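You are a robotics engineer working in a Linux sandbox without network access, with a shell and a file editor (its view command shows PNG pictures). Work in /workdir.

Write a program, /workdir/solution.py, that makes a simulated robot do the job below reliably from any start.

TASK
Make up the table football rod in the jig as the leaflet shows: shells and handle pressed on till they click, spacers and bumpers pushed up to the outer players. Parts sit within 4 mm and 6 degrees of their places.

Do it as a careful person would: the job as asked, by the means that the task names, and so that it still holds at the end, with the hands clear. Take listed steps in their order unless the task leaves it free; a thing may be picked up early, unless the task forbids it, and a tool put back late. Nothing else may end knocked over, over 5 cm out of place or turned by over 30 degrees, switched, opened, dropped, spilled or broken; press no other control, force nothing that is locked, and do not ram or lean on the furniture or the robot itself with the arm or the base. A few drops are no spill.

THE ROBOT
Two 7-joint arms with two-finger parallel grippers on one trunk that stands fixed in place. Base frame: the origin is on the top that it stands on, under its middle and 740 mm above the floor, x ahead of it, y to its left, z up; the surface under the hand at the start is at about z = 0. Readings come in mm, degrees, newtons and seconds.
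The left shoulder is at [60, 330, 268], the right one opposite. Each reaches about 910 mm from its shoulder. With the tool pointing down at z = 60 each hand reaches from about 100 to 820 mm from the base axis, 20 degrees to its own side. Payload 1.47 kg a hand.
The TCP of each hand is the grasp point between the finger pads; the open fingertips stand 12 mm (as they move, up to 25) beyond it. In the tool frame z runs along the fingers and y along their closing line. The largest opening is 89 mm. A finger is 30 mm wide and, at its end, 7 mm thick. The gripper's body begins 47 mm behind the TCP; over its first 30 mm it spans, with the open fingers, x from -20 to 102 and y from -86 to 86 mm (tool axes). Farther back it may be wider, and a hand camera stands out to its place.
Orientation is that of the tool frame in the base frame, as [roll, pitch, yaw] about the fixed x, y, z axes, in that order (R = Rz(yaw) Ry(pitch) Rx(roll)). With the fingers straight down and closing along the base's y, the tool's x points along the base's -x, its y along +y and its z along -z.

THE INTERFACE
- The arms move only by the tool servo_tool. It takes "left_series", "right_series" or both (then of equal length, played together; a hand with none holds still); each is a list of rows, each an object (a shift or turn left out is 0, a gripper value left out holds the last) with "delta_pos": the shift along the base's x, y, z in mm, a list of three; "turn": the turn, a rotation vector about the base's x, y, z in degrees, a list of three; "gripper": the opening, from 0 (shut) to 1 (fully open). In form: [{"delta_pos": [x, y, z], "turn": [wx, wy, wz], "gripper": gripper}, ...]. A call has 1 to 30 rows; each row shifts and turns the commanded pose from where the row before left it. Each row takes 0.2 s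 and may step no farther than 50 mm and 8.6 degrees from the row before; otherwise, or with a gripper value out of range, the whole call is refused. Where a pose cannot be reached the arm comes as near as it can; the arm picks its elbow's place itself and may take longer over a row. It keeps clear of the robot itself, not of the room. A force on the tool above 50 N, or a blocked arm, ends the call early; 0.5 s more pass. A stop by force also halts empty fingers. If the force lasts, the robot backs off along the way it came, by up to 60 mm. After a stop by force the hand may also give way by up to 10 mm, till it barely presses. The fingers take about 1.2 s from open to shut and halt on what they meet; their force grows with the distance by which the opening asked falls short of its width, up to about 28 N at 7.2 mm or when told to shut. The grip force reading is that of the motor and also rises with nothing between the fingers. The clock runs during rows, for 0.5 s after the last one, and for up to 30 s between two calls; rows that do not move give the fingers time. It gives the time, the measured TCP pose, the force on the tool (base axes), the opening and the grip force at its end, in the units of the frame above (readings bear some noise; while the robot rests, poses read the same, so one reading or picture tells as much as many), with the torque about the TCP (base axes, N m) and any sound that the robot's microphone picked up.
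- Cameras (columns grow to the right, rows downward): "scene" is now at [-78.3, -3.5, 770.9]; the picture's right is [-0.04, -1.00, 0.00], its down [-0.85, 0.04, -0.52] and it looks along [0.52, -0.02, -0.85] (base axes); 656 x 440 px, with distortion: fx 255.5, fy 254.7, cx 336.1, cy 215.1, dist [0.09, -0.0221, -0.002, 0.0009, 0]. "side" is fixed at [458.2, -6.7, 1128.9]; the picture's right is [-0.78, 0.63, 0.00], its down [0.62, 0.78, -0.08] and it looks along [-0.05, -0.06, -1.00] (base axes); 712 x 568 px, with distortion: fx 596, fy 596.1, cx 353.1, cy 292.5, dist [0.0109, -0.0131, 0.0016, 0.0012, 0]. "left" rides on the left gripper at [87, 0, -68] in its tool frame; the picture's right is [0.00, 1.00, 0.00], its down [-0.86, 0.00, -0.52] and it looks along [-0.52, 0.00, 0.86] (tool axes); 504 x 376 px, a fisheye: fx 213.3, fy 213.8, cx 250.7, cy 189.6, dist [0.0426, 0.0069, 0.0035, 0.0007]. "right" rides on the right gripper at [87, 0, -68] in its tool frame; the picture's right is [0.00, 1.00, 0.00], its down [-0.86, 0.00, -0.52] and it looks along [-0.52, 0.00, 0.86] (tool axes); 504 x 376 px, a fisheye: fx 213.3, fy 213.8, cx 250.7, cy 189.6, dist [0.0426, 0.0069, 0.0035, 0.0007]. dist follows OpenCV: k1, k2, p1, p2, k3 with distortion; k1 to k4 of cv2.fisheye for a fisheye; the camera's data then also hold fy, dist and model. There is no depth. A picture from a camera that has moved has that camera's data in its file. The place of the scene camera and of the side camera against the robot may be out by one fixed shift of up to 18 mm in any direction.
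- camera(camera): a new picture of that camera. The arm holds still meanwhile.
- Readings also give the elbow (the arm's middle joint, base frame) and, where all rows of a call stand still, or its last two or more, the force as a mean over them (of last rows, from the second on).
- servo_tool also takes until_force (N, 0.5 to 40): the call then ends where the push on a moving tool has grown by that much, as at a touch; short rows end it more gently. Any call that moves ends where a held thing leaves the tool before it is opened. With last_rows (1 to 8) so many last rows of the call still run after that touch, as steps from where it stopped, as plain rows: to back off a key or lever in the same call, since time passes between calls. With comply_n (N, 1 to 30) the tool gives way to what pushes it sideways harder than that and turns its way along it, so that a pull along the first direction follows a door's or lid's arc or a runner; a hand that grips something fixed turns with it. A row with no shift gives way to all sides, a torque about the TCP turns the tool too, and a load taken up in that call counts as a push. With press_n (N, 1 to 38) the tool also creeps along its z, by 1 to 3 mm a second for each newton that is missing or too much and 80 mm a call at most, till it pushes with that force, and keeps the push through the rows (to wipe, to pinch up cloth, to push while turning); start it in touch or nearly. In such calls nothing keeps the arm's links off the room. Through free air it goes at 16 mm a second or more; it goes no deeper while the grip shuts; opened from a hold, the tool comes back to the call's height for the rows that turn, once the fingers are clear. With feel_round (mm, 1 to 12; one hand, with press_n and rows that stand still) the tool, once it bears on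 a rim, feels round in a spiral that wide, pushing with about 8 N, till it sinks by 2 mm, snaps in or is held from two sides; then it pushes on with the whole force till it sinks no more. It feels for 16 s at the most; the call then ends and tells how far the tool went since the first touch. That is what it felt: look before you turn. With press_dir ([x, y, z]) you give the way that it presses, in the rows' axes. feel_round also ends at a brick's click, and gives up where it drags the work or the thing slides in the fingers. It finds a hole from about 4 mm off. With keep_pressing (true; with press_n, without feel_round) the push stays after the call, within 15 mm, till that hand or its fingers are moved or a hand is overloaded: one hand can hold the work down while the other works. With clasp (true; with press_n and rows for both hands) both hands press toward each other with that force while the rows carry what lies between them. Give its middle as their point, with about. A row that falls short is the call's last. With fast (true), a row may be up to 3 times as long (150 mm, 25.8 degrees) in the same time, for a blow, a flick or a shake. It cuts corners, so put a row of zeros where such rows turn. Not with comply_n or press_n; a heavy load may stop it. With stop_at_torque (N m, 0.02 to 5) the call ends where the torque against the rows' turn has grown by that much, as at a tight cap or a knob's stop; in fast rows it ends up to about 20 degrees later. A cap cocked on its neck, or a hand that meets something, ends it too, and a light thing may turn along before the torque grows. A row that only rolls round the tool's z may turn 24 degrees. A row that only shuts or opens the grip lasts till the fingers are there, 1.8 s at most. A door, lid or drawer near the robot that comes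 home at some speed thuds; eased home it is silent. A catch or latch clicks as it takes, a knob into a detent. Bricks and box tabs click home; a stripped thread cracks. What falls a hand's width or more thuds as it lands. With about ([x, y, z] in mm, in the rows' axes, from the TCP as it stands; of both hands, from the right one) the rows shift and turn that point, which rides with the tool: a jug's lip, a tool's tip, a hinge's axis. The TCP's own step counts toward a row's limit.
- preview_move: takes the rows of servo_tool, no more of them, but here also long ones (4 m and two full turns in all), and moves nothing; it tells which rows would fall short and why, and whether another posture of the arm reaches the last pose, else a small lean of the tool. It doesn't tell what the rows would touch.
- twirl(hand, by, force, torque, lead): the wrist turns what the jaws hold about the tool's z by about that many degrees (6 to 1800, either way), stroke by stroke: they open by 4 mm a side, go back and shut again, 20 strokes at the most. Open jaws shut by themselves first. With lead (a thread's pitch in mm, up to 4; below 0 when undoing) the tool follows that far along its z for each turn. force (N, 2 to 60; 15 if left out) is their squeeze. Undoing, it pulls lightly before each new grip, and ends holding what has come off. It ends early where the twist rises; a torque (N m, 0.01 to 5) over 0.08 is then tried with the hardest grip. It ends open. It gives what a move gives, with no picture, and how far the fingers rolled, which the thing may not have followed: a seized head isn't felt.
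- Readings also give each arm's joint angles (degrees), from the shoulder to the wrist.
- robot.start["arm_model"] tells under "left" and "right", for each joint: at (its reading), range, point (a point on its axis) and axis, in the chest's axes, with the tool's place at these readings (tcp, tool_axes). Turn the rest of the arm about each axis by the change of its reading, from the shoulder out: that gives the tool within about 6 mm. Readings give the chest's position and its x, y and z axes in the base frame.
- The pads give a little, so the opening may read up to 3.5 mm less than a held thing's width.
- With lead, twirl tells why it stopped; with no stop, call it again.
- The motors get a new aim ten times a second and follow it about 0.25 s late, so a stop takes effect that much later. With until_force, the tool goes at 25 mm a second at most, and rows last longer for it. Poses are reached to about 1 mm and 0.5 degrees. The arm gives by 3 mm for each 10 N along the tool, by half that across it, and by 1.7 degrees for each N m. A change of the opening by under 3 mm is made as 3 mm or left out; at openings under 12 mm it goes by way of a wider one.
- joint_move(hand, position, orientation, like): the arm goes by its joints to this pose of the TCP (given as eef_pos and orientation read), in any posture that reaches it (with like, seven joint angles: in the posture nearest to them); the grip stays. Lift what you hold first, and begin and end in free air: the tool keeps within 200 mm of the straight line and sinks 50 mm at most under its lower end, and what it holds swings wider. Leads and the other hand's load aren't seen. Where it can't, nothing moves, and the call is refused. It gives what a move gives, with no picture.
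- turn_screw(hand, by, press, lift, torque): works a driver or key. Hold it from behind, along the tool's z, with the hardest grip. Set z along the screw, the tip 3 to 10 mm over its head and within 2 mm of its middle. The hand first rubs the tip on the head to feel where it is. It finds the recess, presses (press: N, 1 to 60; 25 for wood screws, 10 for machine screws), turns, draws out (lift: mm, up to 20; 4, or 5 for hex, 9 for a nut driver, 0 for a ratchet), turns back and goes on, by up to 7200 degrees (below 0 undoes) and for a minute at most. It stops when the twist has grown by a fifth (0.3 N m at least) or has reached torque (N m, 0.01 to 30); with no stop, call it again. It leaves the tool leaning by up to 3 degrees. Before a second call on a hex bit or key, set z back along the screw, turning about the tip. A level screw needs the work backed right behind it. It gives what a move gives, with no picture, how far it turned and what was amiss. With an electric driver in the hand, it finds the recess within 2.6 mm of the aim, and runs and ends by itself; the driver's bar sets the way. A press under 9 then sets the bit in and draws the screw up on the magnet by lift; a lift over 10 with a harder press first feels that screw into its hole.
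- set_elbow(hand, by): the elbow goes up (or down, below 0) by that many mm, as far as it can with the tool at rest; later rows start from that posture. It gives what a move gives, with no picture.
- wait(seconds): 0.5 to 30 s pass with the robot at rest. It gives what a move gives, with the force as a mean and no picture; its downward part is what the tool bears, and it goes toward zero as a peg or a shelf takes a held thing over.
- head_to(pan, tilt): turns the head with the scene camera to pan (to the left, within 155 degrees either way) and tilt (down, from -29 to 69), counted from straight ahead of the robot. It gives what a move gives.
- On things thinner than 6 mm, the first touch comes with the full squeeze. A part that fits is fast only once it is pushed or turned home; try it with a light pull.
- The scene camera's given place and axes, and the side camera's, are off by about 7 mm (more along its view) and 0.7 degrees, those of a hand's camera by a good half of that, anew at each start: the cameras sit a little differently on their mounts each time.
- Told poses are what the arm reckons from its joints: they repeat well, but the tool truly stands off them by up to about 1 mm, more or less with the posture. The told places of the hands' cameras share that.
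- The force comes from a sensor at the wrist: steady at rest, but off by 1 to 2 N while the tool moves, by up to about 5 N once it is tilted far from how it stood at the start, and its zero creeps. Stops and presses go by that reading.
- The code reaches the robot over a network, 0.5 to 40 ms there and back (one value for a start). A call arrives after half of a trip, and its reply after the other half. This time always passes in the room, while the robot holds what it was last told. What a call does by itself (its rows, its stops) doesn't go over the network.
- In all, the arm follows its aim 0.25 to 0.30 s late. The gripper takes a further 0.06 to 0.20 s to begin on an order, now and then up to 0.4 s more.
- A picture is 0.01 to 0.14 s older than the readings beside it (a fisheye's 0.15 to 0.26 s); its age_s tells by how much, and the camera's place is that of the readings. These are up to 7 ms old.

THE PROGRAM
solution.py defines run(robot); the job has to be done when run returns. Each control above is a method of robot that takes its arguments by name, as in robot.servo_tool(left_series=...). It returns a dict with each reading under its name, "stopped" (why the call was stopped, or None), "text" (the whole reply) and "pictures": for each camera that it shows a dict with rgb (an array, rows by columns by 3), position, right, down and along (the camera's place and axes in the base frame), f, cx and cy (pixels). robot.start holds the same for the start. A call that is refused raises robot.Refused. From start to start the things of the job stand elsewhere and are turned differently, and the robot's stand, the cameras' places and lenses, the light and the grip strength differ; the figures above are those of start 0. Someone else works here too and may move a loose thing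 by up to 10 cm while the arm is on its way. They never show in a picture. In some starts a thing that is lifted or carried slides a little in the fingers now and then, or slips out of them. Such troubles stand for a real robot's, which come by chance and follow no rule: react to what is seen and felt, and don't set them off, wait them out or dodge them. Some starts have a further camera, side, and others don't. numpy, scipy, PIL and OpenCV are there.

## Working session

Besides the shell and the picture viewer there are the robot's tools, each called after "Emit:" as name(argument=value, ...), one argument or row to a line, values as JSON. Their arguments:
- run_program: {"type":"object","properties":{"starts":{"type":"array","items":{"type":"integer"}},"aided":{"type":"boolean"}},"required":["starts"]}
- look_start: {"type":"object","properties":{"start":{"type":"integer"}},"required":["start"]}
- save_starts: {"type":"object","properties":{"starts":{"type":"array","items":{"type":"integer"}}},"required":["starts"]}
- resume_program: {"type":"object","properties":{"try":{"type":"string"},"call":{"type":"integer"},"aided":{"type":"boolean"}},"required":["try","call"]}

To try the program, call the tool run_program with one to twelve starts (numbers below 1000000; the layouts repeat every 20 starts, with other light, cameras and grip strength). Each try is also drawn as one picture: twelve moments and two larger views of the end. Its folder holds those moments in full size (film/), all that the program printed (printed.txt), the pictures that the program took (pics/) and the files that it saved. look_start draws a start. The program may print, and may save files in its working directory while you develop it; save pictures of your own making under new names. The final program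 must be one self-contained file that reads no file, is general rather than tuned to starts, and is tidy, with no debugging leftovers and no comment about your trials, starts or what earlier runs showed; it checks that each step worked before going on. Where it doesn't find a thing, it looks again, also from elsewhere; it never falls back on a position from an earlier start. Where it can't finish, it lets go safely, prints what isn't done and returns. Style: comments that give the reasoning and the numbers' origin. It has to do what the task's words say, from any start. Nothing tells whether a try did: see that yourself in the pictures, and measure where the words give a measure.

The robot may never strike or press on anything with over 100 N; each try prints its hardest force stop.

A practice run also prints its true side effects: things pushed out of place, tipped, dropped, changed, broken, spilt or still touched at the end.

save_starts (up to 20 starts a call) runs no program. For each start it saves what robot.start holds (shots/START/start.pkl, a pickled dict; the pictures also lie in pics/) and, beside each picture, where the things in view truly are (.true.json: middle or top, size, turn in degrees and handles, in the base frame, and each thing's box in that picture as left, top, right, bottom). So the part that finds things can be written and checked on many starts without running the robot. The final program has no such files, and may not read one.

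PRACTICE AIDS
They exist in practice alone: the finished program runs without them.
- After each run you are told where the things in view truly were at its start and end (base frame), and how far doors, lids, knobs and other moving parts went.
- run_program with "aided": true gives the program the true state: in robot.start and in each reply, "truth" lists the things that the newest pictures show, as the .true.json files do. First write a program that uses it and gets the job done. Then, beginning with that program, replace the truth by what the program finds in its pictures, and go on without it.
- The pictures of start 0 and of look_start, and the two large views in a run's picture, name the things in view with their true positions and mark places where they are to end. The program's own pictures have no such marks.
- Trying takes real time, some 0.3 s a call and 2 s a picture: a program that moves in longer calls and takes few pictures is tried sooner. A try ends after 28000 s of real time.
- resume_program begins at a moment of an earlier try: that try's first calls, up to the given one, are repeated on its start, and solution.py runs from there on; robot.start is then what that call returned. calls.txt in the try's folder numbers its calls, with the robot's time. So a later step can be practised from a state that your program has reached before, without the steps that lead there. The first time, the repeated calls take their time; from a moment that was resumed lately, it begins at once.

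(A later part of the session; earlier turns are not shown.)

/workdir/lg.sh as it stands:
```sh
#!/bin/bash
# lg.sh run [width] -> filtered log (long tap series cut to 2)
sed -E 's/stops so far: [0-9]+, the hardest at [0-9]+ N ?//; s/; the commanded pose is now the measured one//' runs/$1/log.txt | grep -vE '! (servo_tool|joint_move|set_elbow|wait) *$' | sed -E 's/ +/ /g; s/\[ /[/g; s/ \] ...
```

```bash
cd /workdir; cat src/e_plan.py
```

```text
# --------------------------------------------------------------------------------- planning

JAW_ROOM = 14           # the jaws open this much wider than a part
DETOUR = 75             # the cost of putting a shell down to regrip it
TRAVEL_HEIGHT = 110     # a carried part then hangs above all but the leaflet


class Hold(NamedTuple):
    """A way for the fingers to stand at a part, to grip it or to push it."""

    tool: np.ndarray        # the tool's pose in the part's frame
    width: float            # the jaws' opening
    room: float = JAW_ROOM  # how much wider they come down
    short: float = 0        # how far before its seat a sleeve has to be let go
    cost: float = 0
    final: bool = True      # whether the part can go into its place like this


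Plan = namedtuple("Plan", "cost arm part hold source target")


def hand_at(x, low, opening, lean=0, twist=0):
    """The tool with the middle of its fingertips at x and their lowest corner at height low.

    It leans toward +x; with no twist its camera is on that side and its jaws close along y.
    """
    tip = [x, 0, low + FINGER_HALF * abs(np.sin(np.radians(lean)))]
    return shift(tip) @ turn(lean * Y) @ tool_pose(tip_length(opening) * Z, twist)


SECTIONS = {"torso": (28, 31.6), "shorts": (-6, 25.6), "foot": (-30, 23.2)}    # pads' edge, width


def shell_holds(final, names=SECTIONS, rolls=(0,), leans=(0, -12, 12, -24, 24, -34, 34)):
    """The pads cover a shell's side from 3 mm up, and stop short of its next wider section."""
    holds, middle = [], shift(SHELL_THICK / 2 * Z)
    for name, roll, lean, twist in product(names, rolls, leans, (0, 180)):
        (edge, width), a = SECTIONS[name], np.radians(lean)
        width = SHELL_THICK if roll % 180 else width
        x = edge - FINGER_HALF * np.cos(a) - max(0, (SHELL_THICK - 3) * np.tan(a))
        tool = middle @ turn(roll * X) @ inv(middle) @ hand_at(x, 3, width, lean, twist)
        holds.append(Hold(tool, width, cost=10 * (name == "foot"), final=name == final))
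    return holds


def ring_holds(model, diameter):
    """By its sides; the same with the fingers' corners, if it stands on end; by its upper rim.

    Only the last fits where the rod's end is next to one of the robot's columns.
    """
    half, low = LENGTH[model] / 2, 4 - diameter / 2
    return [hold for twist in (0, 180) for hold in (
        Hold(hand_at(0, low, diameter, 0, twist), diameter, short=25 - half, cost=twist / 18),
        Hold(hand_at(half - 12, -21, diameter, -45, twist), diameter, short=8),
        Hold(hand_at(0, ROD_CLEAR, 2 * half, 0, twist - 90), 2 * half, short=33 - half, cost=60))]


def ring_pushes(model):
    """From behind, with the fingers astride the rod or else shut above it."""
    half = LENGTH[model] / 2
    return [hold for twist in (0, 180) for hold in (
        Hold(hand_at(-half - FINGER_HALF, -7, 18, 0, twist), 18, 0, cost=twist / 18),
        Hold(hand_at(-half - 7, ROD_CLEAR, 0, 0, twist - 90), 0, 0, cost=60))]


ROD_CLEAR = 8.5         # fingertips this far from the rod's axis pass over it

# A front shell goes in by its shorts, as the rod is in the fingers' way at the torso. The rod is
# held as near its middle as its collar allows, and less deeply if it lies on the bare top.
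HOLDS = {BACK: shell_holds("torso"), FRONT: shell_holds("shorts"),
         ROD: [Hold(hand_at(-46, low, 14, 0, twist), 14, cost=cost)
               for low, cost in ((-13, 0), (-5, 40)) for twist in (0, 180)],
         SPACER: ring_holds(SPACER, 25), BUMPER: ring_holds(BUMPER, 30),
         HANDLE: [Hold(hand_at(x, low, 33, 0, twist), 33, short=short, cost=cost + twist / 18 - x)
                  for x, short in ((0, 6), (-42, 22))
                  for low, cost in ((-12, 0), (-7, 30)) for twist in (0, 180)]}
# A shell that lies on its face or edge is passed from one of these holds to one of those.
OVERTURNED = shell_holds(None, ("torso", "foot"), (180, -90, 90), (0, -20, 20))
UPRIGHT = shell_holds(None, ("torso", "foot"), leans=(0,))

# A front shell is pressed midway between its pins, with the fingertips' lowest edge.
PUSHES = {FRONT: [Hold(flat(16, 0, 0, yaw) @ hand_at(-np.sign(lean) * 14, 14.4, 0, lean), 0, 0)
                  for yaw in range(0, 360, 45) for lean in (0, -12, 12, -24, 24)],
          ROD: HOLDS[ROD], SPACER: ring_pushes(SPACER), BUMPER: ring_pushes(BUMPER),
          HANDLE: [Hold(hand_at(-LENGTH[HANDLE] / 2 - FINGER_HALF, -12, 0, 0, twist), 0, 0)
                   for twist in (0, 180)]}


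def alike(model, pose, flips=(0,)):
    """The poses of a part that come to the same thing: round parts may be spun about their axis."""
    standing = abs(pose[2, 0]) > 0.5
    spins = [0] if model in SHELLS else range(0, 360, 30) if standing else range(-60, 61, 10)
    return [pose @ turn(flip * Z) @ turn(spin * X) for flip in flips for spin in spins]


def levelled(pose):
    """A round part's pose, spun so that its z is uppermost."""
    return flat(*place(pose), bearing(pose[:3, 0])) @ turn((angle(pose[:3, 0], Z) - 90) * Y)


def upward(tool):
    """The steepest way for the jaws to leave a part: they can only slide along their pads."""
    return unit(Z - tool[2, 1] * tool[:3, 1])


@lru_cache
def hand_skin(opening):
    return np.vstack([skin(fingers(opening), 6), skin(palm(opening) + HAND_FITTINGS, 11)])


def gap(points, things, radius=0):
    """The least distance of balls from things; only counted up to 30 mm."""
    least = 30
    for model, pose in things:
        local = carry(inv(pose), points)
        local = local[(abs(local - model.middle) < model.half + radius + least).all(1)]
        if len(local):
            least = min(least, distance(model.solids, local).min() - radius)
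    return least


def arm_gap(arm, tool, opening, things):
    """How clear the hand is, and the wrist and forearm: a chain of balls of 55 mm radius."""
    p = arm.posture(tool)
    links = np.vstack([carry(tool, [-200 * Z, -260 * Z]), np.linspace(p.wrist, p.elbow, 6)])
    return min(gap(carry(tool, hand_skin(round(opening))), things),
               gap(links, [t for t in things if t.model in (LEAFLET, WALLS)], 55))


def stance_cost(arm, pose, hold, things):
    """How awkward it is to come down to a hold on a part at that pose; inf if it can't be done."""
    tool, opening = pose @ hold.tool, round(hold.width + hold.room)
    lean = angle(tool[:3, 2], -Z)
    strain = max(arm.strain(tool), arm.strain(shift(60 * Z) @ tool)) if lean < 62 else np.inf
    if strain == np.inf:
        return np.inf
    tips = carry(tool, np.vstack([hand_skin(opening), hand_skin(round(hold.width))]))
    if min(tips[:, 2].min(), gap(tips, things)) < 0.5:
        return np.inf
    # What lies under the fingertips may be near, since its height is known; all else may not.
    room = min(arm_gap(arm, shift(up * upward(tool)) @ tool, opening, things) for up in (16, 40))
    if room < 1.5:
        return np.inf
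    failures = sum(near(tool, pose, 20, 10) for pose in arm.shunned)
    return hold.cost + lean + strain + max(0, 12 - room) ** 2 / 2 + 25 * failures


def way_out(arm, part, hold, things):
    """The level shift that brings a part out from under the rod; None if there is none."""
    body = carry(part.pose, part.model.skin)
    things = [t for t in things if t.model is ROD]
    for length, heading in product(range(0, 200, 20), range(0, 360, 30)):
        way = carry(turn(heading * Z), length * X)
        if min(gap(body + way + up * Z, things) for up in (12, 24, 36)) > 5 and all(
                arm_gap(arm, shift(share * way) @ part.pose @ hold.tool, hold.width, things) > 2
                for share in np.linspace(0, 1, length // 7 + 1)
        ) and arm.strain(shift(way) @ part.pose @ hold.tool) < 60:
            return way
    return None


# What is searched for: the height of its origin as it is laid out, and the yaws tried.
PARTS = [(BACK, 0, (0, 360, 10)), (ROD, ROD_ON_REST, (30, 151, 2)), (HANDLE, 27, (0, 180, 10)),
         (BUMPER, 25, (0, 180, 15)), (SPACER, 22, (0, 180, 15))]
COUNT = {BACK: 3, FRONT: 3, ROD: 1, HANDLE: 1, BUMPER: 2, SPACER: 2}
LIKE_ENOUGH = 0.68      # things that lie as they were laid out score 0.8 and more


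class Bench:
    """What stands on the top, and the ways among it."""

    def __init__(self):
        self.jig = None
        self.fixtures = {}      # by model
        self.placed = {}        # by step: the parts that are at their seats, or on the rod
        self.loose = []

    def things(self, but=None):
        things = [Thing(STAND, np.eye(4)), *self.fixtures.values(), *self.parts()]
        if self.jig is not None:
            things += [Thing(JIG, self.jig), Thing(WALLS, self.jig)]
        return [thing for thing in things if thing is not but]

    def parts(self):
        return self.loose + list(self.placed.values())

    def missing(self, model):
        return COUNT[model] - sum(part.model is model for part in self.parts())

    def forget(self, part):
        self.loose = [thing for thing in self.loose if thing is not part]

    def find_fixtures(self, views):
        """Find what is only to be kept clear of. Returns the survey, and where parts may lie."""
        survey, heading = Survey(views), bearing(self.jig[:3, 0])
        top = (survey.distance(TOP, self.jig) < -10) & (survey.distance(STAND.solids, np.eye(4)) > 0)
        taken = np.zeros_like(top)
        for model in (LEAFLET, BATTEN, REST):
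            for pose, score in survey.find(model, 0, heading + np.arange(-30, 31, 2), 1, top & ~taken):
                if score > LIKE_ENOUGH:
                    self.fixtures[model] = Thing(model, pose)
            if model in self.fixtures:
                taken |= survey.distance(model.solids, self.fixtures[model].pose) < 0
            if model is LEAFLET:
                top &= ~taken
        return survey, top

    def sightings(self, views):
        """Forget loose parts that are gone, and yield what looks like those that are missing.

        Each comes with its likeness; the big ones first, as they hide look-alikes of the small.
        """
        (survey, top), heading = self.find_fixtures(views), bearing(self.jig[:3, 0])
        for part in self.loose:
            if presence(part, views) < 0.4:
                self.forget(part)
        for model, z, yaws in PARTS:
            wanted = sum(map(self.missing, akin(model)))
            cells = top.copy()
            for other, pose in self.parts() if wanted else []:
                if model.colour[0] in other.colour[~other.absent]:
                    cells &= survey.distance(other.solids, pose) > 8
            for pose, score in survey.find(
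                    model, z, heading + np.arange(*yaws), wanted + 2, cells) if wanted else []:
                yield Thing(shell_kind(pose, views) if model in SHELLS else model,
                            self.lying(model, pose) if model in SLEEVES else pose), score

    def in_groove(self, pose):
        return BATTEN in self.fixtures and (
            abs(carry(inv(self.fixtures[BATTEN].pose), place(pose)))[:2] < [7, BATTEN.half[1]]).all()

    def lying(self, model, pose):
        """A round part lies along the batten's groove if it is in it, else on the top."""
        x, y, yaw, floor = *pose[:2, 3], bearing(pose[:3, 0]), 0
        if self.in_groove(pose):
            yaw += wrap(2 * (bearing(self.fixtures[BATTEN].pose[:3, 1]) - yaw)) / 2
            floor = GROOVE_FLOOR
        return flat(x, y, floor + HOLDS[model][0].width / 2, yaw)

    def settled(self, part):
        """A part that is seen to lie about flat lies just so: this takes out the views' error."""
        model, pose = part
        if model in SHELLS:
            rest = flat(*pose[:2, 3], 0, bearing(pose[:3, 0]))
        else:
            pose = levelled(pose)
            rest = self.lying(model, pose)
        return Thing(model, rest if near(rest, pose, 3.5, 20 if model in RINGS else 6) else pose)

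    def on_jig(self, part):
        return gap(carry(part.pose, part.model.skin) * [1, 1, 0], [Thing(JIG, self.jig)]) < 1

    def viewpoints(self, arms, at, count):
        """The first arm that gets well round a point, and poses that see it from several sides."""
        things = self.things()
        around = [tool_pose([*at[:2], TRAVEL_HEIGHT + up], twist) @ shift(-back * X) @ turn(pitch * Y)
                  for twist in range(0, 360, 45)
                  for back, up, pitch in ((0, 0, 0), (80, 30, 0), (-30, 0, -20), (130, 0, 25))]
        arm, poses = max(((arm, [pose for pose in around if arm.strain(pose) < 8
                                 and not any(near(pose, bad, 20, 10) for bad in arm.shunned)
                                 and arm_gap(arm, pose, FULLY_OPEN, things) > 20]) for arm in arms),
                         key=lambda choice: min(14, len(choice[1])))
        sights = unit(np.reshape([carry(pose, place(CAMERA)) - at for pose in poses], (-1, 3)))
        costs = np.array([norm(place(pose) - at) + angle(pose[:3, 2], -Z)
                          + norm(turn_between(arm.pose, pose)) / 8 for pose in poses])
        chosen = []
        for _ in range(min(count, len(poses))):
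            chosen.append(poses[costs.argmin()])
            costs += 500 * np.maximum(0, 1 - norm(sights - sights[costs.argmin()], axis=1)) ** 2
        first = np.sign(arm.posture(arm.pose).roll)
        return arm, sorted(chosen, key=lambda pose: -first * arm.posture(pose).roll)

    def route(self, arm, goal):
        """The straightest route that keeps the arm and its load 20 mm from everything."""
        things, load, routes = self.things(), arm.load, []
        for bow in (0, -60, 60, -120, -180):
            poses = arm.route(goal, TRAVEL_HEIGHT, bow * X)
            rooms = [arm_gap(arm, pose, arm.opening, things) for pose in poses[:-1]]
            if load:
                rooms += [gap(carry(pose @ load.pose, load.model.skin), things) for pose in poses[:-1]]
            awkward = sum(min(100, arm.strain(pose)) for pose in poses)
            routes.append((10 * sum(max(0, 20 - r) ** 2 for r in rooms) + awkward + abs(bow), poses))
            if routes[-1][0] < 60:
                break
        return min(routes, key=lambda route: route[0])[1]

    def pickups(self, arms, part, holds):
        """All ways to take a part, as plans that have no target yet."""
        things = self.things(but=part)
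        flips = (0, 180) if part.model in RINGS else (0,)
        for arm, hold, pose in product(arms, holds, alike(part.model, part.pose, flips)):
            cost = stance_cost(arm, pose, hold, things) + norm(place(pose) - arm.shoulder) / 40
            if cost < np.inf and way_out(arm, Thing(part.model, pose), hold, things) is not None:
                yield Plan(cost, arm, part, hold, pose, None)

    def plans(self, arms, part, targets, run_in, final):
        """All ways to take a part and bring it to one of the targets, the easiest first."""
        things, ends, plans = self.things(but=part), {}, []
        for plan in self.pickups(arms, part, [h for h in HOLDS[part.model] if h.final or not final]):
            arm, hold = plan.arm, plan.hold
            if (arm, id(hold)) not in ends:
                stages = np.linspace(run_in, hold.short * unit(run_in), 2 + int(norm(run_in) / 25))
                ends[arm, id(hold)] = [
                    (max(stance_cost(arm, shift(-back) @ pose, hold, things) for back in stages), pose)
                    for target in targets for pose in alike(part.model, target)]
            for cost, target in ends[arm, id(hold)]:
                if cost < np.inf:
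                    # Short ways, small turns and a wrist near its middle are preferred.
                    effort = (norm(place(target) - place(plan.source))
                              + norm(turn_between(plan.source, target))
                              + abs(arm.posture(target @ hold.tool).roll)) / 40
                    plans.append(plan._replace(cost=plan.cost + cost + effort, target=target))
        return sorted(plans, key=lambda plan: plan.cost)

    def pushes(self, arms, part, run_in):
        """All ways to push a placed part, the easiest first. The nearer arm is the stiffer one."""
        things = [thing for thing in self.things(but=part) if thing.model is not ROD]
        plans = [Plan(max(stance_cost(arm, shift(-back) @ pose, hold, things) for back in (0 * X, run_in))
                      + norm(place(pose) - arm.shoulder) / 5
                      + abs(arm.posture(pose @ hold.tool).roll) / 40, arm, part, hold, None, pose)
                 for arm, hold, pose in product(arms, PUSHES[part.model], alike(*part))]
        return sorted((plan for plan in plans if plan.cost < np.inf), key=lambda plan: plan.cost)

    def meeting(self, plan, taker):
        """A pose in the air at which the other hand can take a shell over, and its hold."""
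        ways = []
        for x, yaw, roll, hold in product((300, 340, 380), (0, 180), range(0, 360, 45), UPRIGHT):
            pose = flat(x, 0, 310, yaw) @ turn(roll * X)
            hands = [(plan.arm, pose @ plan.hold.tool), (taker, pose @ hold.tool)]
            if abs(hold.tool[0, 3] - plan.hold.tool[0, 3]) > 30 and all(
                    arm.side * tool[1, 2] < -0.6 and tool[2, 2] < 0.1
                    and arm_gap(arm, tool, 50, self.things()) > 25 for arm, tool in hands):
                ways.append((sum(arm.strain(tool) + abs(arm.posture(tool).roll) / 40
                                 for arm, tool in hands) - x / 40, pose, hold))
        if not ways:
            raise Trouble("there is no room to pass a shell from hand to hand")
        return min(ways, key=lambda way: way[0])[1:]

    def allot(self, arms, steps):
        """Share like parts out among their seats. Returns for each step its part and the plans."""
        parts = [thing for thing in self.loose if thing.model is steps[0].model]
        table = [[self.plans(arms, part, [self.jig @ step.seat], self.jig[:3, :3] @ step.run_in, True)
                  for part in parts] for step in steps[:len(parts)]]
        costs = [[min([3 * DETOUR if steps[0].model in SLEEVES else DETOUR] + [p.cost for p in plans])
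                  for plans in row] for row in table]
        pairs = zip(*linear_sum_assignment(costs)) if parts else []
        return [(steps[i], parts[j], table[i][j]) for i, j in pairs]

    def berths(self, part, seat):
        """Free places for a round part like the one it was laid out in, nearest to its seat first."""
        holder, poses = REST, [flat(0, 30, ROD_ON_REST, 90)]
        if part.model in SLEEVES:
            holder, z = BATTEN, GROOVE_FLOOR + HOLDS[part.model][0].width / 2
            poses = [flat(0, y, z, yaw) for y in range(-140, 141, 20) for yaw in (90, -90)]
        poses = [self.fixtures[holder].pose @ pose for pose in poses if holder in self.fixtures]
        others = [other for other in self.parts() if other is not part]
        for pose in sorted(poses, key=lambda pose: norm(place(pose) - place(seat))):
            if gap(carry(pose, part.model.skin), others) > 25:
                yield pose

    def spots(self, arms, part, seat):
        """Free places on the top, the nearest first, from which a shell can go to its seat."""
        things = self.things(but=part)
        ends = [(stance_cost(arm, seat, hold, things), arm, hold)
                for arm, hold in product(arms, HOLDS[part.model]) if hold.final]
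        ends = [end for end in ends if end[0] < min(cost for cost, _, _ in ends) + 10]
        things.append(Thing(ROD, self.jig @ ROD_SEAT))
        points = lattice([(190, 560), span(620), (0, 0)], 35)
        points = points[distance(TOP, carry(inv(self.jig), points)) < -100]
        detour = norm(points - place(part.pose), axis=1) + norm(points - place(seat), axis=1) / 2
        for point, yaw in product(points[detour.argsort()], (0, -45, 45, -90, 90)):
            spot = flat(*point, yaw)
            if gap(carry(spot, part.model.skin), things) > 25 and any(
                    stance_cost(arm, spot, hold, things) < cost + 3 for cost, arm, hold in ends):
                yield spot
```

```bash
cd /workdir; sed -n 1,300p src/f_job.py
```

```text
# -------------------------------------------------------------------------------------- job

class Step:
    """A part and its seat in the jig's frame; run_in is its straight way there."""

    def __init__(self, model, side, seat, run_in=-12 * Z):
        where = {1: "left ", 0: "middle ", -1: "right "}[side] if COUNT[model] > 1 else ""
        self.name = f"the {where}{model.name}"
        self.model, self.side, self.seat, self.run_in = model, side, seat, run_in


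def threaded(model, side, y):
    """A sleeve's step: from 10 mm before one end of the rod till its leading face is at y."""
    run = (ROD_SHORT if side > 0 else ROD_LONG) + 10 - y
    seat = ROD_SEAT @ flat(side * (y + LENGTH[model] / 2), 0, 0, 90 + 90 * side)
    return Step(model, side, seat, -side * run * Y)


HANDLE_BORE = 45
# The middle player is closed first, as it then holds the rod by its collars.
STEPS = (
    [Step(BACK, side, shift([0, 150 * side, NEST_FLOOR])) for side in (-1, 0, 1)]
    + [Step(ROD, 0, ROD_SEAT, -20 * Z)]
    + [Step(FRONT, side, shift([0, 150 * side, NEST_FLOOR + SHELL_THICK])) for side in (0, 1, -1)]
    + [threaded(SPACER, side, PLAYER_SIDE) for side in (1, -1)]
    + [threaded(BUMPER, side, PLAYER_SIDE + LENGTH[SPACER]) for side in (1, -1)]
    + [threaded(HANDLE, -1, ROD_LONG - HANDLE_BORE)])
COVERED_BY = {BACK: ROD, SPACER: BUMPER}

# Where a part does not go in at once it is tried this far aside; the fits have about 1 mm play.
# The jaws centre a part, so it is tried farther in the first direction, which is along the pads.
SEARCH = sorted((p for p in product(range(-5, 6), range(-2, 3)) if sum(p) % 2 == 0),
                key=lambda p: np.hypot(p[0], 1.4 * p[1]))[:21]

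# How far a part's pose may be off (see fit): as it lies, in the jaws, where it can only slide
# toward the fingertips and tip, and in its seat.
LYING = np.array([5, 5, 0.3, 0.3, 0.3, 4])
HELD = {BACK: [2, 0.3, 3, 0.3, 4, 0.5], FRONT: [2, 0.3, 3, 0.3, 4, 0.5],
        SPACER: [0.15, 0.3, 3, 0, 0.5, 0.5], BUMPER: [0.15, 0.3, 3, 0, 0.5, 0.5],
        HANDLE: [0.15, 0.3, 3, 0, 4, 0.5]}
SEATED = np.array([3, 3, 3, 0.2, 2, 2])
SETBACKS = 20           # the robot gives up after so many


class Job:
    def __init__(self, robot):
        self.arms = [Arm(robot, "left"), Arm(robot, "right")]
        self.bench = Bench()
        self.hints = []         # parts that are unaccounted for, where they were last known to be
        self.short = {}         # by step: how far a sleeve on the rod may still be from its seat
        self.snapped = set()
        self.done = set()

    # Getting about

    def travel(self, arm, goal):
        if not near(arm.pose, goal, 20, 10):
            arm.move(*self.bench.route(arm, goal)[:-1], step=35 if arm.load else 45)
            arm.raise_elbow()
        if not near(arm.pose, goal, 1.5, 1):
            arm.move(goal)

    def other(self, arm):
        return self.arms[arm.side > 0]

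    def lower_first(self):
        return sorted(self.arms, key=lambda arm: arm.pose[2, 3])

    def park(self, arm):
        """High up and off to the arm's own side, as far as the top reaches."""
        x, y = 400, arm.shoulder[1]
        if self.bench.jig is not None:
            x, y, _ = carry(self.bench.jig, [250, 510 * arm.side, 0])
        self.travel(arm, tool_pose([x, arm.side * np.clip(arm.side * y, 330, 620), 330], 0))

    def use(self, arm):
        self.park(self.other(arm))
        return arm

    def hover(self, arm, tool, height=28):
        arm.stance = tool
        self.travel(arm, shift(height * upward(tool)) @ tool)

    def descend(self, arm, tool):
        """From hovering, come down by feel."""
        up = upward(tool)
        if not near(arm.aim, shift(28 * up) @ tool, 0.3, 0.3):
            arm.move(shift(28 * up) @ tool)
        if arm.feel(place(tool) - place(arm.aim), 8, 4) and not near(arm.pose, tool, 2.5, 2):
            raise Trouble(f"the {arm.name} hand met something on its way down")

    def withdraw(self, arm):
        arm.load = None
        if arm.grips_something():
            arm.grip(arm.opening + JAW_ROOM)
        arm.move(shift(35 * upward(arm.aim)) @ arm.aim, step=12)
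        arm.stance = None

    def feasible(self, plans, run_in=0 * X):
        """The first of the plans whose poses the robot itself says it can reach, or None.

        How near it lets a hand come to a column depends on how wide the jaws then stand.
        """
        verdicts = {}

        def reachable(arm, hold, pose, way):
            key, tool = (arm, id(hold), id(pose)), pose @ hold.tool
            if key not in verdicts:
                self.use(arm).grip(hold.width + hold.room)
                poses = arm.route(shift(-way) @ tool, TRAVEL_HEIGHT, 0)[-2::-3][::-1]
                verdicts[key] = arm.reaches(poses + [
                    shift(-share * way - 1.5 * X) @ tool for share in (1, 0.75, 0.5, 0.25)] + [
                    shift(-hold.short * unit(way) - 1.5 * X) @ tool])
            return verdicts[key]

        for plan in plans:
            stages = [(plan.source, 0 * X), (plan.target, run_in)]
            if len(verdicts) < 60 and all(reachable(plan.arm, plan.hold, pose, way)
                                          for pose, way in stages if pose is not None):
                self.use(plan.arm).grip(plan.hold.width + plan.hold.room)
                return plan
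        return None

    # Looking

    def look_from(self, arm, poses):
        self.use(arm)
        views = []
        for pose in poses:
            self.hover(arm, pose, 0)
            arm.grip(FULLY_OPEN)
            views.append(arm.look())
        arm.stance = None
        return views

    def sweep(self, x, asides):
        """For each arm, views from above the leaflet's height, so far to its side of the middle."""
        middle = 0 if self.bench.jig is None else carry(self.bench.jig, TOP[0].middle)[1]
        return {arm: self.look_from(arm, [
            tool_pose([x, middle + arm.side * y, 280], -90 * arm.side, 15 if y < 400 else 5)
            for y in asides]) for arm in self.lower_first()}

    def close_views(self, pose, count):
        return self.look_from(*self.bench.viewpoints(self.lower_first(), place(pose), count))

    def find_jig(self, x):
        """Draw the hands in and find the jig from above.

        Nearer to the robot than x = 380, an elbow would swing out sideways.
        """
        self.bench.jig = None
        for arm in sorted(self.arms, key=lambda arm: -arm.side * arm.pose[1, 3]):
            arm.move(shift([400, 280 * arm.side, 300] - place(arm.aim)) @ arm.aim)
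            arm.raise_elbow()
        first = self.sweep(x, (250, 30))
        found = Survey(sum(first.values(), [])).find(JIG, 0, range(-24, 25, 3), 1)
        if not found or found[0][1] < LIKE_ENOUGH:
            raise Trouble("the jig is not to be seen")
        self.bench.jig = found[0][0]
        return first

    def set_up(self, x):
        """Find the jig, calibrate each camera on its screws, and find what is laid out."""
        first = self.find_jig(x)
        wide = self.sweep(x, (0, 250, 500))
        self.bench.find_fixtures(sum(wide.values(), []))
        for arm in self.lower_first():
            middle = bearing(place(self.bench.jig) - arm.shoulder) / 2
            # Twists tell the camera's offset from the jig's, heights tell its tilt from both.
            close = self.look_from(arm, [
                tool_pose(carry(self.bench.jig, [x - 380, y, z]), middle + twist, pitch)
                for twist, y, z, pitch in ((-75, 0, 150, 0), (-75, -40, 80, 0), (0, 0, 190, -15),
                                           (0, 0, 100, 0), (75, 40, 80, 0), (75, 0, 150, 0))])
            arm.mount, arm.jig = calibrate(first[arm] + wide[arm] + close, self.bench.jig)
            self.bench.jig = arm.jig
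        for part, score in self.bench.sightings(sum(wide.values(), [])):
            # From afar it can't be told which way round the handle lies.
            if score > LIKE_ENOUGH and self.bench.missing(part.model):
                (self.hints if part.model is HANDLE else self.bench.loose).append(part)

    def study(self, hint):
        """Look closely at where a missing part may be."""
        model = next(filter(self.bench.missing, (hint.model, *akin(hint.model))), None)
        spot = shift(MARKS[HANDLE].at if model is HANDLE else 0 * X)
        views = self.close_views(hint.pose @ spot, 3) if model else []
        part = make_out(model, hint.pose, views, self.bench.things()) if len(views) > 1 else None
        if part and self.bench.missing(part.model):
            self.bench.loose.append(self.bench.settled(part))

    def find_missing(self):
        """Look where missing parts last were, then all over, then all over from elsewhere."""
        while self.hints:
            self.study(self.hints.pop())
        for x, asides in ((400, (0, 250, 500)), (330, (0, 130)), (520, (120, 380))):
            if any(map(self.bench.missing, COUNT)):
                for hint, score in self.bench.sightings(sum(self.sweep(x, asides).values(), [])):
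                    if score > 0.52:
                        self.study(hint)
        for model in filter(self.bench.missing, COUNT):
            raise Trouble(f"a {model.name} is not to be found")

    def locate(self, part, view):
        """Where exactly a part lies, if it still is about where it was seen."""
        model, pose = part
        yaw = 0.1 if model in RINGS or model is ROD else 1
        doubt = (np.reshape(LYING * [1, 1, 1, 1, 1, yaw], (2, 3)) @ pose[:3, :3] ** 2).ravel()
        plausible = True
        if pose[2, 2] > 0.95:
            pose, score = polish(partial(likeness, model, [view]), pose, doubt * [0.8, 0.8, 0, 0, 0, 0.7])
            plausible = score > 0.6 and (model not in SHELLS or shell_kind(pose, [view]) is model)
        pose, share = fit(model, pose, [view], doubt)
        if not plausible or share < 0.3 or (model in MARKS and marked(MARKS[model], pose, [view]) < -0.25):
            self.lose(part)
            raise Trouble(f"a {model.name} does not lie where it did")
        return pose

    def lose(self, part):
        self.bench.forget(part)
        self.hints.append(part)

    def see_load(self, arm):
        """Allow for a slide in the jaws, where it is more than the camera's own error."""
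        model, held = arm.load
        if model in HELD:
            pose, share = fit(model, arm.pose @ held, [arm.look()], HELD[model], (12, 8, 5, 3, 3))
            seen = inv(arm.pose) @ pose
            if share > 0.55 and not near(seen, held, 1.2 if model in SHELLS else 2.5, 2):
                arm.load = Thing(model, seen)
            if model in SHELLS and (share < 0.4 or not near(seen, held, 12, 15)):
                raise Trouble(f"the {model.name} has slid too far in the jaws")

    def inspect(self, step):
        """A placed shell's or the rod's pose in the frame of its seat; None if it is not seated.

        Two views may show that it is, but it takes a second look from four sides to say no.
        """
        doubt, play, enough = SEATED, 2.5, 0.4
        if step.model is ROD:           # only its collars show, and they are half hidden
            doubt, play, enough = SEATED * [1, 1, 1, 0, 0.1, 0.1], 4.5, 0.25
        for count in (2, 4):
            views = self.close_views(self.bench.placed[step].pose, count)
            if len(views) < 2:
                raise Trouble(f"no camera can get near {step.name}")
            seat = self.lower_first()[0].jig @ step.seat
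            pose, share = fit(step.model, seat, views, doubt, (10, 6, 3, 3))
            if share > enough and near(pose, seat, play, 3.5):
                return inv(seat) @ pose
        return None

    # Taking and putting down

    def seize(self, arm, part, hold):
        arm.grip(0)
        if not hold.width - 5.5 < arm.opening < hold.width + 4.5:       # the pads give by 3.5 mm
            raise Trouble(f"the jaws shut to {arm.opening} mm, not on the {part.model.name}")
        # The jaws centre it.
        off = carry(inv(arm.pose), place(part.pose @ hold.tool))[1]
        arm.load = Thing(part.model, shift(-off * Y) @ inv(arm.pose) @ part.pose)

    def take(self, plan):
        arm, hold = plan.arm, plan.hold
        self.hover(arm, plan.source @ hold.tool, 40)
        pose = self.locate(plan.part, arm.look()) @ inv(plan.part.pose) @ plan.source
        part = Thing(plan.part.model, pose)
        self.lose(plan.part)            # from the first touch until it is safe in the jaws
        self.descend(arm, pose @ hold.tool)
        self.seize(arm, part, hold)
        self.hints.pop()
        arm.source = pose
        way = way_out(arm, part, hold, self.bench.things())
        if way is not None and way.any():
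            arm.move(shift(1.5 * Z) @ arm.aim)
            if arm.feel(way, 6, 4):
                raise Trouble(f"the {part.model.name} is caught under the rod")
        arm.move(shift(35 * Z) @ arm.aim, step=9)

    def set_down(self, arm, spot):
        self.hover(arm, shift(25 * Z) @ spot @ inv(arm.load.pose), 0)
        arm.feel(-30 * Z, 6 if arm.load.model is ROD else 4)
        self.bench.loose.append(self.bench.settled(Thing(arm.load.model, spot)))
        self.withdraw(arm)

    def move_aside(self, part, seat):
        """Put a part where it can be taken by the hold that its seat needs, if a hand can."""
        spots = (self.bench.spots(self.arms, part, seat) if part.model in SHELLS
                 else self.bench.berths(part, seat))
        for _ in range(8):
            plans = self.bench.plans(self.arms, part, list(islice(spots, 8)), -20 * Z, False)
            plan = self.feasible(plans, -20 * Z)
            if plan:
                self.take(plan)
                self.set_down(plan.arm, plan.target)
                return True
        return False

    def turn_over(self, part, seat):
        """Pass an overturned shell from hand to hand, and put it down the right way up."""
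        plan = self.feasible(sorted(self.bench.pickups(self.arms, part, OVERTURNED),
                                    key=lambda plan: plan.cost))
```

```bash
cd /workdir; sed -n 301,560p src/f_job.py
```

```text
        if not plan:
            self.lose(part)
            raise Trouble(f"no hand can get at an overturned {part.model.name}")
        giver, taker = plan.arm, self.other(plan.arm)
        meeting, hold = self.bench.meeting(plan, taker)
        spot = next((spot for spot in self.bench.spots(self.arms, part, seat)
                     if stance_cost(taker, spot, hold, self.bench.things(but=part)) < 20), None)
        if spot is None:
            raise Trouble("there is no free place to put a shell down")
        self.take(plan)
        self.travel(giver, meeting @ plan.hold.tool)
        self.see_load(giver)
        part = Thing(part.model, giver.pose @ giver.load.pose)
        tool = part.pose @ hold.tool
        taker.grip(hold.width + JAW_ROOM)
        try:
            self.travel(taker, tool @ shift(-140 * Z))
            taker.move(tool @ shift(-25 * Z))
            taker.feel(25 * tool[:3, 2], 5, 3)
            self.seize(taker, part, hold)
            taker.source, giver.load = spot, None
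        finally:
            for arm in self.arms:
                if not arm.load:
                    arm.grip(arm.opening + JAW_ROOM)
                    arm.move(arm.aim @ shift(-140 * Z))
                    self.park(arm)
        self.set_down(taker, spot)

    def let_go(self):
        """After a setback: put back what a hand still holds, and bring the hands up clear."""
        for arm in self.lower_first():
            arm.play([{}] * 4)
            if arm.load and not arm.grips_something():
                fallen = arm.pose @ arm.load.pose
                fallen[2, 3] = min(fallen[2, 3], ROD_SEAT[2, 3])
                self.hints.append(Thing(arm.load.model, fallen))
                arm.load = None
            elif arm.stance is not None:
                arm.shunned.append(arm.stance)
            arm.stance = None
            if arm.load:
                self.set_down(arm, arm.source)
                self.lose(self.bench.loose[-1])         # the setback may have come of mistaking it
            elif arm.pose[2, 3] < TRAVEL_HEIGHT - 10:
                self.withdraw(arm)

    # Fitting the parts

    def lay(self, arm, step, target, run_in):
        """Lower a shell or the rod till it touches; on a wall or a pin it lands 5 mm too high."""
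        for dx, dy in SEARCH[:13]:
            goal = target @ shift([dx, dy, 0]) @ inv(arm.load.pose)
            arm.move(shift((goal[2, 3] - run_in[2] - arm.aim[2, 3]) * Z) @ arm.aim, shift(-run_in) @ goal)
            arm.feel(run_in - 4 * Z, 6 if step.model is ROD else 3.5, 1.2)
            if arm.pose[2, 3] < goal[2, 3] + 3.3:
                return
        raise Trouble(f"{step.name} does not drop into its seat")

    def thread(self, arm, step, target, run_in):
        """Get a sleeve 12 mm over the rod's end, by taps too light to turn it in the jaws.

        A bumper resists briefly as the rod enters it, so only a second touch means a miss.
        """
        start = shift(-run_in) @ target
        self.descend(arm, start @ inv(arm.load.pose))
        for dz, dy in SEARCH:
            before = start @ shift([0, dy, -dz]) @ inv(arm.load.pose)
            goal = place(before) + 22 * unit(run_in)
            arm.move(before)
            try:
                if not all(arm.feel(goal - place(arm.aim), 5, 1.5) for _ in range(2)):
                    return
            except Trouble:
                arm.move(before)
                raise
        arm.move(before)
        raise Trouble(f"{step.name} does not go over the rod's end")

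    def unplaced(self, model):
        return [step for step in STEPS if step.model is model and step not in self.bench.placed]

    def tidy(self):
        """Lay parts out properly again that have fallen onto the jig or turned over."""
        for part in list(self.bench.loose):
            seat = self.bench.jig @ self.unplaced(part.model)[0].seat
            if part.model in SHELLS and part.pose[2, 2] < 0.7:
                self.turn_over(part, seat)
            elif self.bench.on_jig(part):
                self.move_aside(part, seat)

    def make_way_for_rod(self):
        """Move a front shell that the seated rod would put out of reach; returns whether it did."""
        ahead = copy(self.bench)
        ahead.loose = [part for part in ahead.loose if part.model is not ROD]
        ahead.loose.append(Thing(ROD, ahead.jig @ ROD_SEAT))
        return any((not plans or plans[0].cost > DETOUR) and self.move_aside(part, ahead.jig @ later.seat)
                   for later, part, plans in ahead.allot(self.arms, self.unplaced(FRONT)))

    def bring(self, step):
        """Fetch a part and lay it on its seat or slide it onto the rod, or prepare for that."""
        model, jig = step.model, self.bench.jig
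        run_in = jig[:3, :3] @ step.run_in
        if model is ROD and self.make_way_for_rod():
            return
        _, part, plans = self.bench.allot(self.arms, self.unplaced(model))[0]
        plan = self.feasible(plans, run_in)
        if not plan or (model in SHELLS and plan.cost > DETOUR):
            if self.move_aside(part, jig @ step.seat):
                return
            plan = self.feasible(plans, run_in)
        if not plan:
            self.lose(part)
            raise Trouble(f"no hand can bring {step.name} to its place")

        arm, target = plan.arm, plan.arm.jig @ inv(jig) @ plan.target
        self.take(plan)
        start = shift(-run_in) @ target @ inv(arm.load.pose)
        self.hover(arm, start, 28 if model in SLEEVES else 18)
        self.see_load(arm)
        snaps = arm.snaps
        (self.thread if model in SLEEVES else self.lay)(arm, step, target, run_in)
        self.bench.placed[step] = Thing(model, jig @ step.seat)
        home, arm.load = target @ inv(arm.load.pose), None
        try:
            ahead = (place(home) - place(arm.aim)) @ unit(run_in) - plan.hold.short
            if model in SLEEVES and ahead > 2:
                arm.feel(ahead * unit(run_in), 8, 3)
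        finally:
            self.short[step] = (place(home) - place(arm.pose)) @ unit(run_in)
            if arm.snaps > snaps:
                self.snapped.add(step)
        self.withdraw(arm)

    def unplace(self, step, why):
        """A part that is not in its place after all counts as missing again, unless it is fast."""
        if not (step in self.snapped or (step.model is ROD and self.snapped)):
            self.hints.append(self.bench.placed.pop(step))
        raise Trouble(f"{step.name} {why}")

    def stand_by(self, step, way):
        """Bring a hand to a placed part, less a way; returns the arm and its pose at the part."""
        plan = self.feasible(self.bench.pushes(self.arms, self.bench.placed[step], way), way)
        if not plan:
            raise Trouble(f"no hand can get at {step.name}")
        tool = plan.arm.jig @ inv(self.bench.jig) @ plan.target @ plan.hold.tool
        self.hover(plan.arm, shift(-way) @ tool)
        self.descend(plan.arm, shift(-way) @ tool)
        return plan.arm, tool

    def push(self, step):
        """Push a placed part lightly, and hard only if it then stands just before its snap."""
        along = self.bench.jig[:3, :3] @ unit(step.run_in)
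        back = max(0, self.short[step]) + 6
        arm, tool = self.stand_by(step, back * along)
        snaps = arm.snaps
        try:
            touched = arm.feel((back + 6) * along, 4 if step.model is FRONT else 6, 1.2)
            self.short[step] = short = (place(tool) - place(arm.pose)) @ along
            in_place = touched and short < (3 if step.model is FRONT else np.inf)
            if in_place and step.model not in RINGS and step not in self.snapped and arm.snaps == snaps:
                arm.press(along)
        finally:
            if arm.snaps > snaps:
                self.snapped.add(step)
            arm.move(shift(-4 * along) @ arm.aim)
        self.withdraw(arm)
        if not in_place:
            self.unplace(step, "is not felt where it belongs")
        if short > 2.5 if step.model in RINGS else step not in self.snapped:
            arm.shunned.append(tool)
            raise Trouble(f"{step.name} has not gone home")

    def centre_rod(self, step):
        """Its collars leave it 2.5 mm of play each way, which pushing sleeves on uses up."""
        for _ in range(4):
            offset = self.inspect(step)
            if offset is None:
                self.unplace(step, "does not lie in the grooves")
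            if abs(offset[0, 3]) < 1.3:
                return
            way = -offset[0, 3] * self.bench.placed[step].pose[:3, 0]
            arm, _ = self.stand_by(step, way)
            arm.grip(0)
            arm.feel(way, 10, 1)
            self.withdraw(arm)
        raise Trouble("the rod does not stay centred")

    def finish(self, step):
        """Get a placed part home, or make sure that it still is, unless another now covers it."""
        if any(later.model is COVERED_BY.get(step.model) and later.side in (0, step.side)
               for later in self.bench.placed):
            return
        if step.model is ROD:
            self.centre_rod(step)
        elif step.model in SHELLS:
            seated = self.inspect(step) is not None
            if not seated and step not in self.snapped:
                self.unplace(step, "does not lie in its seat")
            if step.model is FRONT and not (seated and step in self.snapped):
                self.push(step)
        elif step not in self.snapped:
            self.push(step)

    def assemble(self):
        """Go through the leaflet's steps, then once more to see that all has stayed in place."""
        self.tidy()
        for step in STEPS:
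            for _ in range(8):
                if step not in self.bench.placed:
                    self.done.discard(step)
                    self.bring(step)
            if step not in self.bench.placed:
                raise Trouble(f"{step.name} can't be got into a hold that fits its seat")
            # Until a player is closed round the rod, a setback may have shifted anything in the jig.
            if step not in self.done or not self.snapped:
                self.finish(step)
            self.done.add(step)
        for step in STEPS:
            self.done.discard(step)
            self.finish(step)
            self.done.add(step)

    def work(self):
        ready = False
        for setback in range(SETBACKS):
            try:
                self.let_go()
                if not ready:
                    self.set_up(400 + 25 * (setback % 3))
                    ready = True
                self.find_missing()
                return self.assemble()
            except Trouble as trouble:
                print(f"Setback: {trouble}.")

    def leave(self):
        for _ in range(3):
            try:
                self.let_go()
                for arm in self.lower_first():
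                    self.park(arm)
                return
            except Trouble as trouble:
                print(f"Setback: {trouble}.")


def run(robot):
    job = Job(robot)
    job.work()
    job.leave()
    left = [step.name for step in STEPS if step not in job.done]
    print("Not done, or not made sure of: " + ", ".join(left) + "." if left else "The rod is made up.")
```

```bash
cd /workdir; grep -h "PUSH the .*front" runs/022*/log.txt | sed -E 's/ +/ /g' | awk '{print $9}' | sort -n | tr '\n' ' '; echo; grep -h "PUSH the handle" runs/022*/log.txt | sed -E 's/ +/ /g' | cut -c1-120; ./lg.sh 024_start37 170 | sed -n '/c29[0-9]/,/c39[0-9]/p' | head -60
```

```text
0.1 0.3 0.4 0.5 0.5 0.5 0.5 0.5 0.6 0.6 0.6 0.6 0.6 0.6 0.6 0.6 0.7 0.7 0.7 0.8 0.8 0.8 0.8 0.8 0.9 0.9 0.9 1.0 1.0 1.0 1.0 1.0 1.1 1.1 1.3 1.3 
c523 1002s PUSH the handle short -0.5 snapped True tw -90/10 seat-truth err [-1. -2.8 0. ] 89.9 tilt 90
c456 906s PUSH the handle short -1.1 snapped True tw -90/20 seat-truth err [-1.5 -2.8 0. ] 90.0 tilt 90
c430 805s PUSH the handle short -0.9 snapped True tw -90/10 seat-truth err [-0.6 -2.7 0. ] 89.9 tilt 90
c423 797s PUSH the handle short -1.4 snapped True tw -90/10 seat-truth err [-1.6 -2.5 0. ] 89.9 tilt 90
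c447 865s PUSH the handle short 0.2 snapped True tw -90/0 seat-truth err [-1.3 -2.9 0. ] 90.0 tilt 90
c523 1031s PUSH the handle short -1.2 snapped True tw -90/10 seat-truth err [-1.7 -2.7 0. ] 89.8 tilt 90
c444 837s PUSH the handle short -1.2 snapped True tw -90/0 seat-truth err [ 0.5 -2.1 0. ] -89.9 tilt 90
c430 828s PUSH the handle short -1.4 snapped True tw -90/10 seat-truth err [-1.4 -2.9 0. ] 90.0 tilt 90
c548 1115s PUSH the handle short -0.9 snapped True tw -90/0 seat-truth err [-1.3 -2.6 0. ] -90.0 tilt 90
c445 857s PUSH the handle short -0.9 snapped True tw -90/10 seat-truth err [-1.2 -1.5 0. ] -90.0 tilt 90
c420 817s PUSH the handle short -0.8 snapped True tw -90/10 seat-truth err [-1.6 -2.6 0. ] 89.9 tilt 90
c469 890s PUSH the handle short 0.0 snapped True tw -90/10 seat-truth err [ 0.5 -2.1 0. ] 90.0 tilt 90
c293 TAKE right front cost 25 w 25.6 [358.2 -344.4 0] tw 90/0 -> [238.9 60.2 38] tw 0/0
c297 fit locate front [53] [-1.6 -0.5 0.4 0 0 -0.2] share 0.94 pres 0.82 err [-0.2 0.2 0.6] 0.6 tilt 0
c304 fit see_load front [54] [-0.7 -0.1 0.1 0 0.3 -0.3] share 0.81 pres 0.67 err [-1.3 0.3 0.3] 0.0 tilt 0
c306 feel lay r [0 0 -16] -> True went [0.6 0.7 -10.2] at [218.5 60.9 68.4] F [-0.2 0 0.4] g 25.8
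c313 ! joint_move heard: snap
c314 fit inspect front [55, 56] [-0.4 0.6 2.2 0 0 -0.6] share 0.86 pres 0.75 err [-1.6 1.8 2.4] -0.5 tilt 0
c321 feel push l [0 0 -13.8] -> True went [0.8 0.1 -8.2] at [256.1 60.2 76.5] F [-0.1 0.1 0.7] g 0.0
c330 PUSH the right front short -0.4 snapped False tw -45/0 seat-truth err [-1.1 1.2 0.2] 0.1 tilt 0
c330 PRINT Setback: the right front has not gone home.
c338 fit inspect front [57, 58] [1 -0.6 0.4 0 -0.4 0.1] share 0.85 pres 0.74 err [0.3 0.5 0.6] -0.0 tilt 0
c343 feel push l [0 0 -12] -> True went [0.7 0.3 -6.5] at [256 60.4 76.4] F [-0.2 0.1 0.5] g 0.0
c352 PUSH the right front short -0.5 snapped False tw -90/0 seat-truth err [-1.1 0.2 0.2] 0.1 tilt 0
c352 PRINT Setback: the right front has not gone home.
c359 fit inspect front [59, 60] [0.9 -0.5 -0.1 0 -0.4 0.3] share 0.78 pres 0.75 err [0.2 -0.3 0.1] 0.2 tilt 0
c364 feel push l [0 0 -12] -> True went [0.3 -0.4 -6.5] at [255.6 59.7 76.4] F [-0.3 0.4 0.9] g 0.0
c373 PUSH the right front short -0.5 snapped False tw -0/0 seat-truth err [-2.1 1.2 0.2] 0.1 tilt 0
c373 PRINT Setback: the right front has not gone home.
c380 fit inspect front [61, 62] [1.1 -0.9 0.4 0 -0.4 0.1] share 0.85 pres 0.74 err [-0.6 0.2 0.6] 0.0 tilt 0
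c385 feel push l [0 0 -12] -> True went [0.1 -0.2 -6.5] at [255.4 59.9 76.4] F [-0.3 0 0.5] g 0.0
c394 PUSH the right front short -0.5 snapped False tw -135/0 seat-truth err [-2.1 1.2 0.2] 0.1 tilt 0
```

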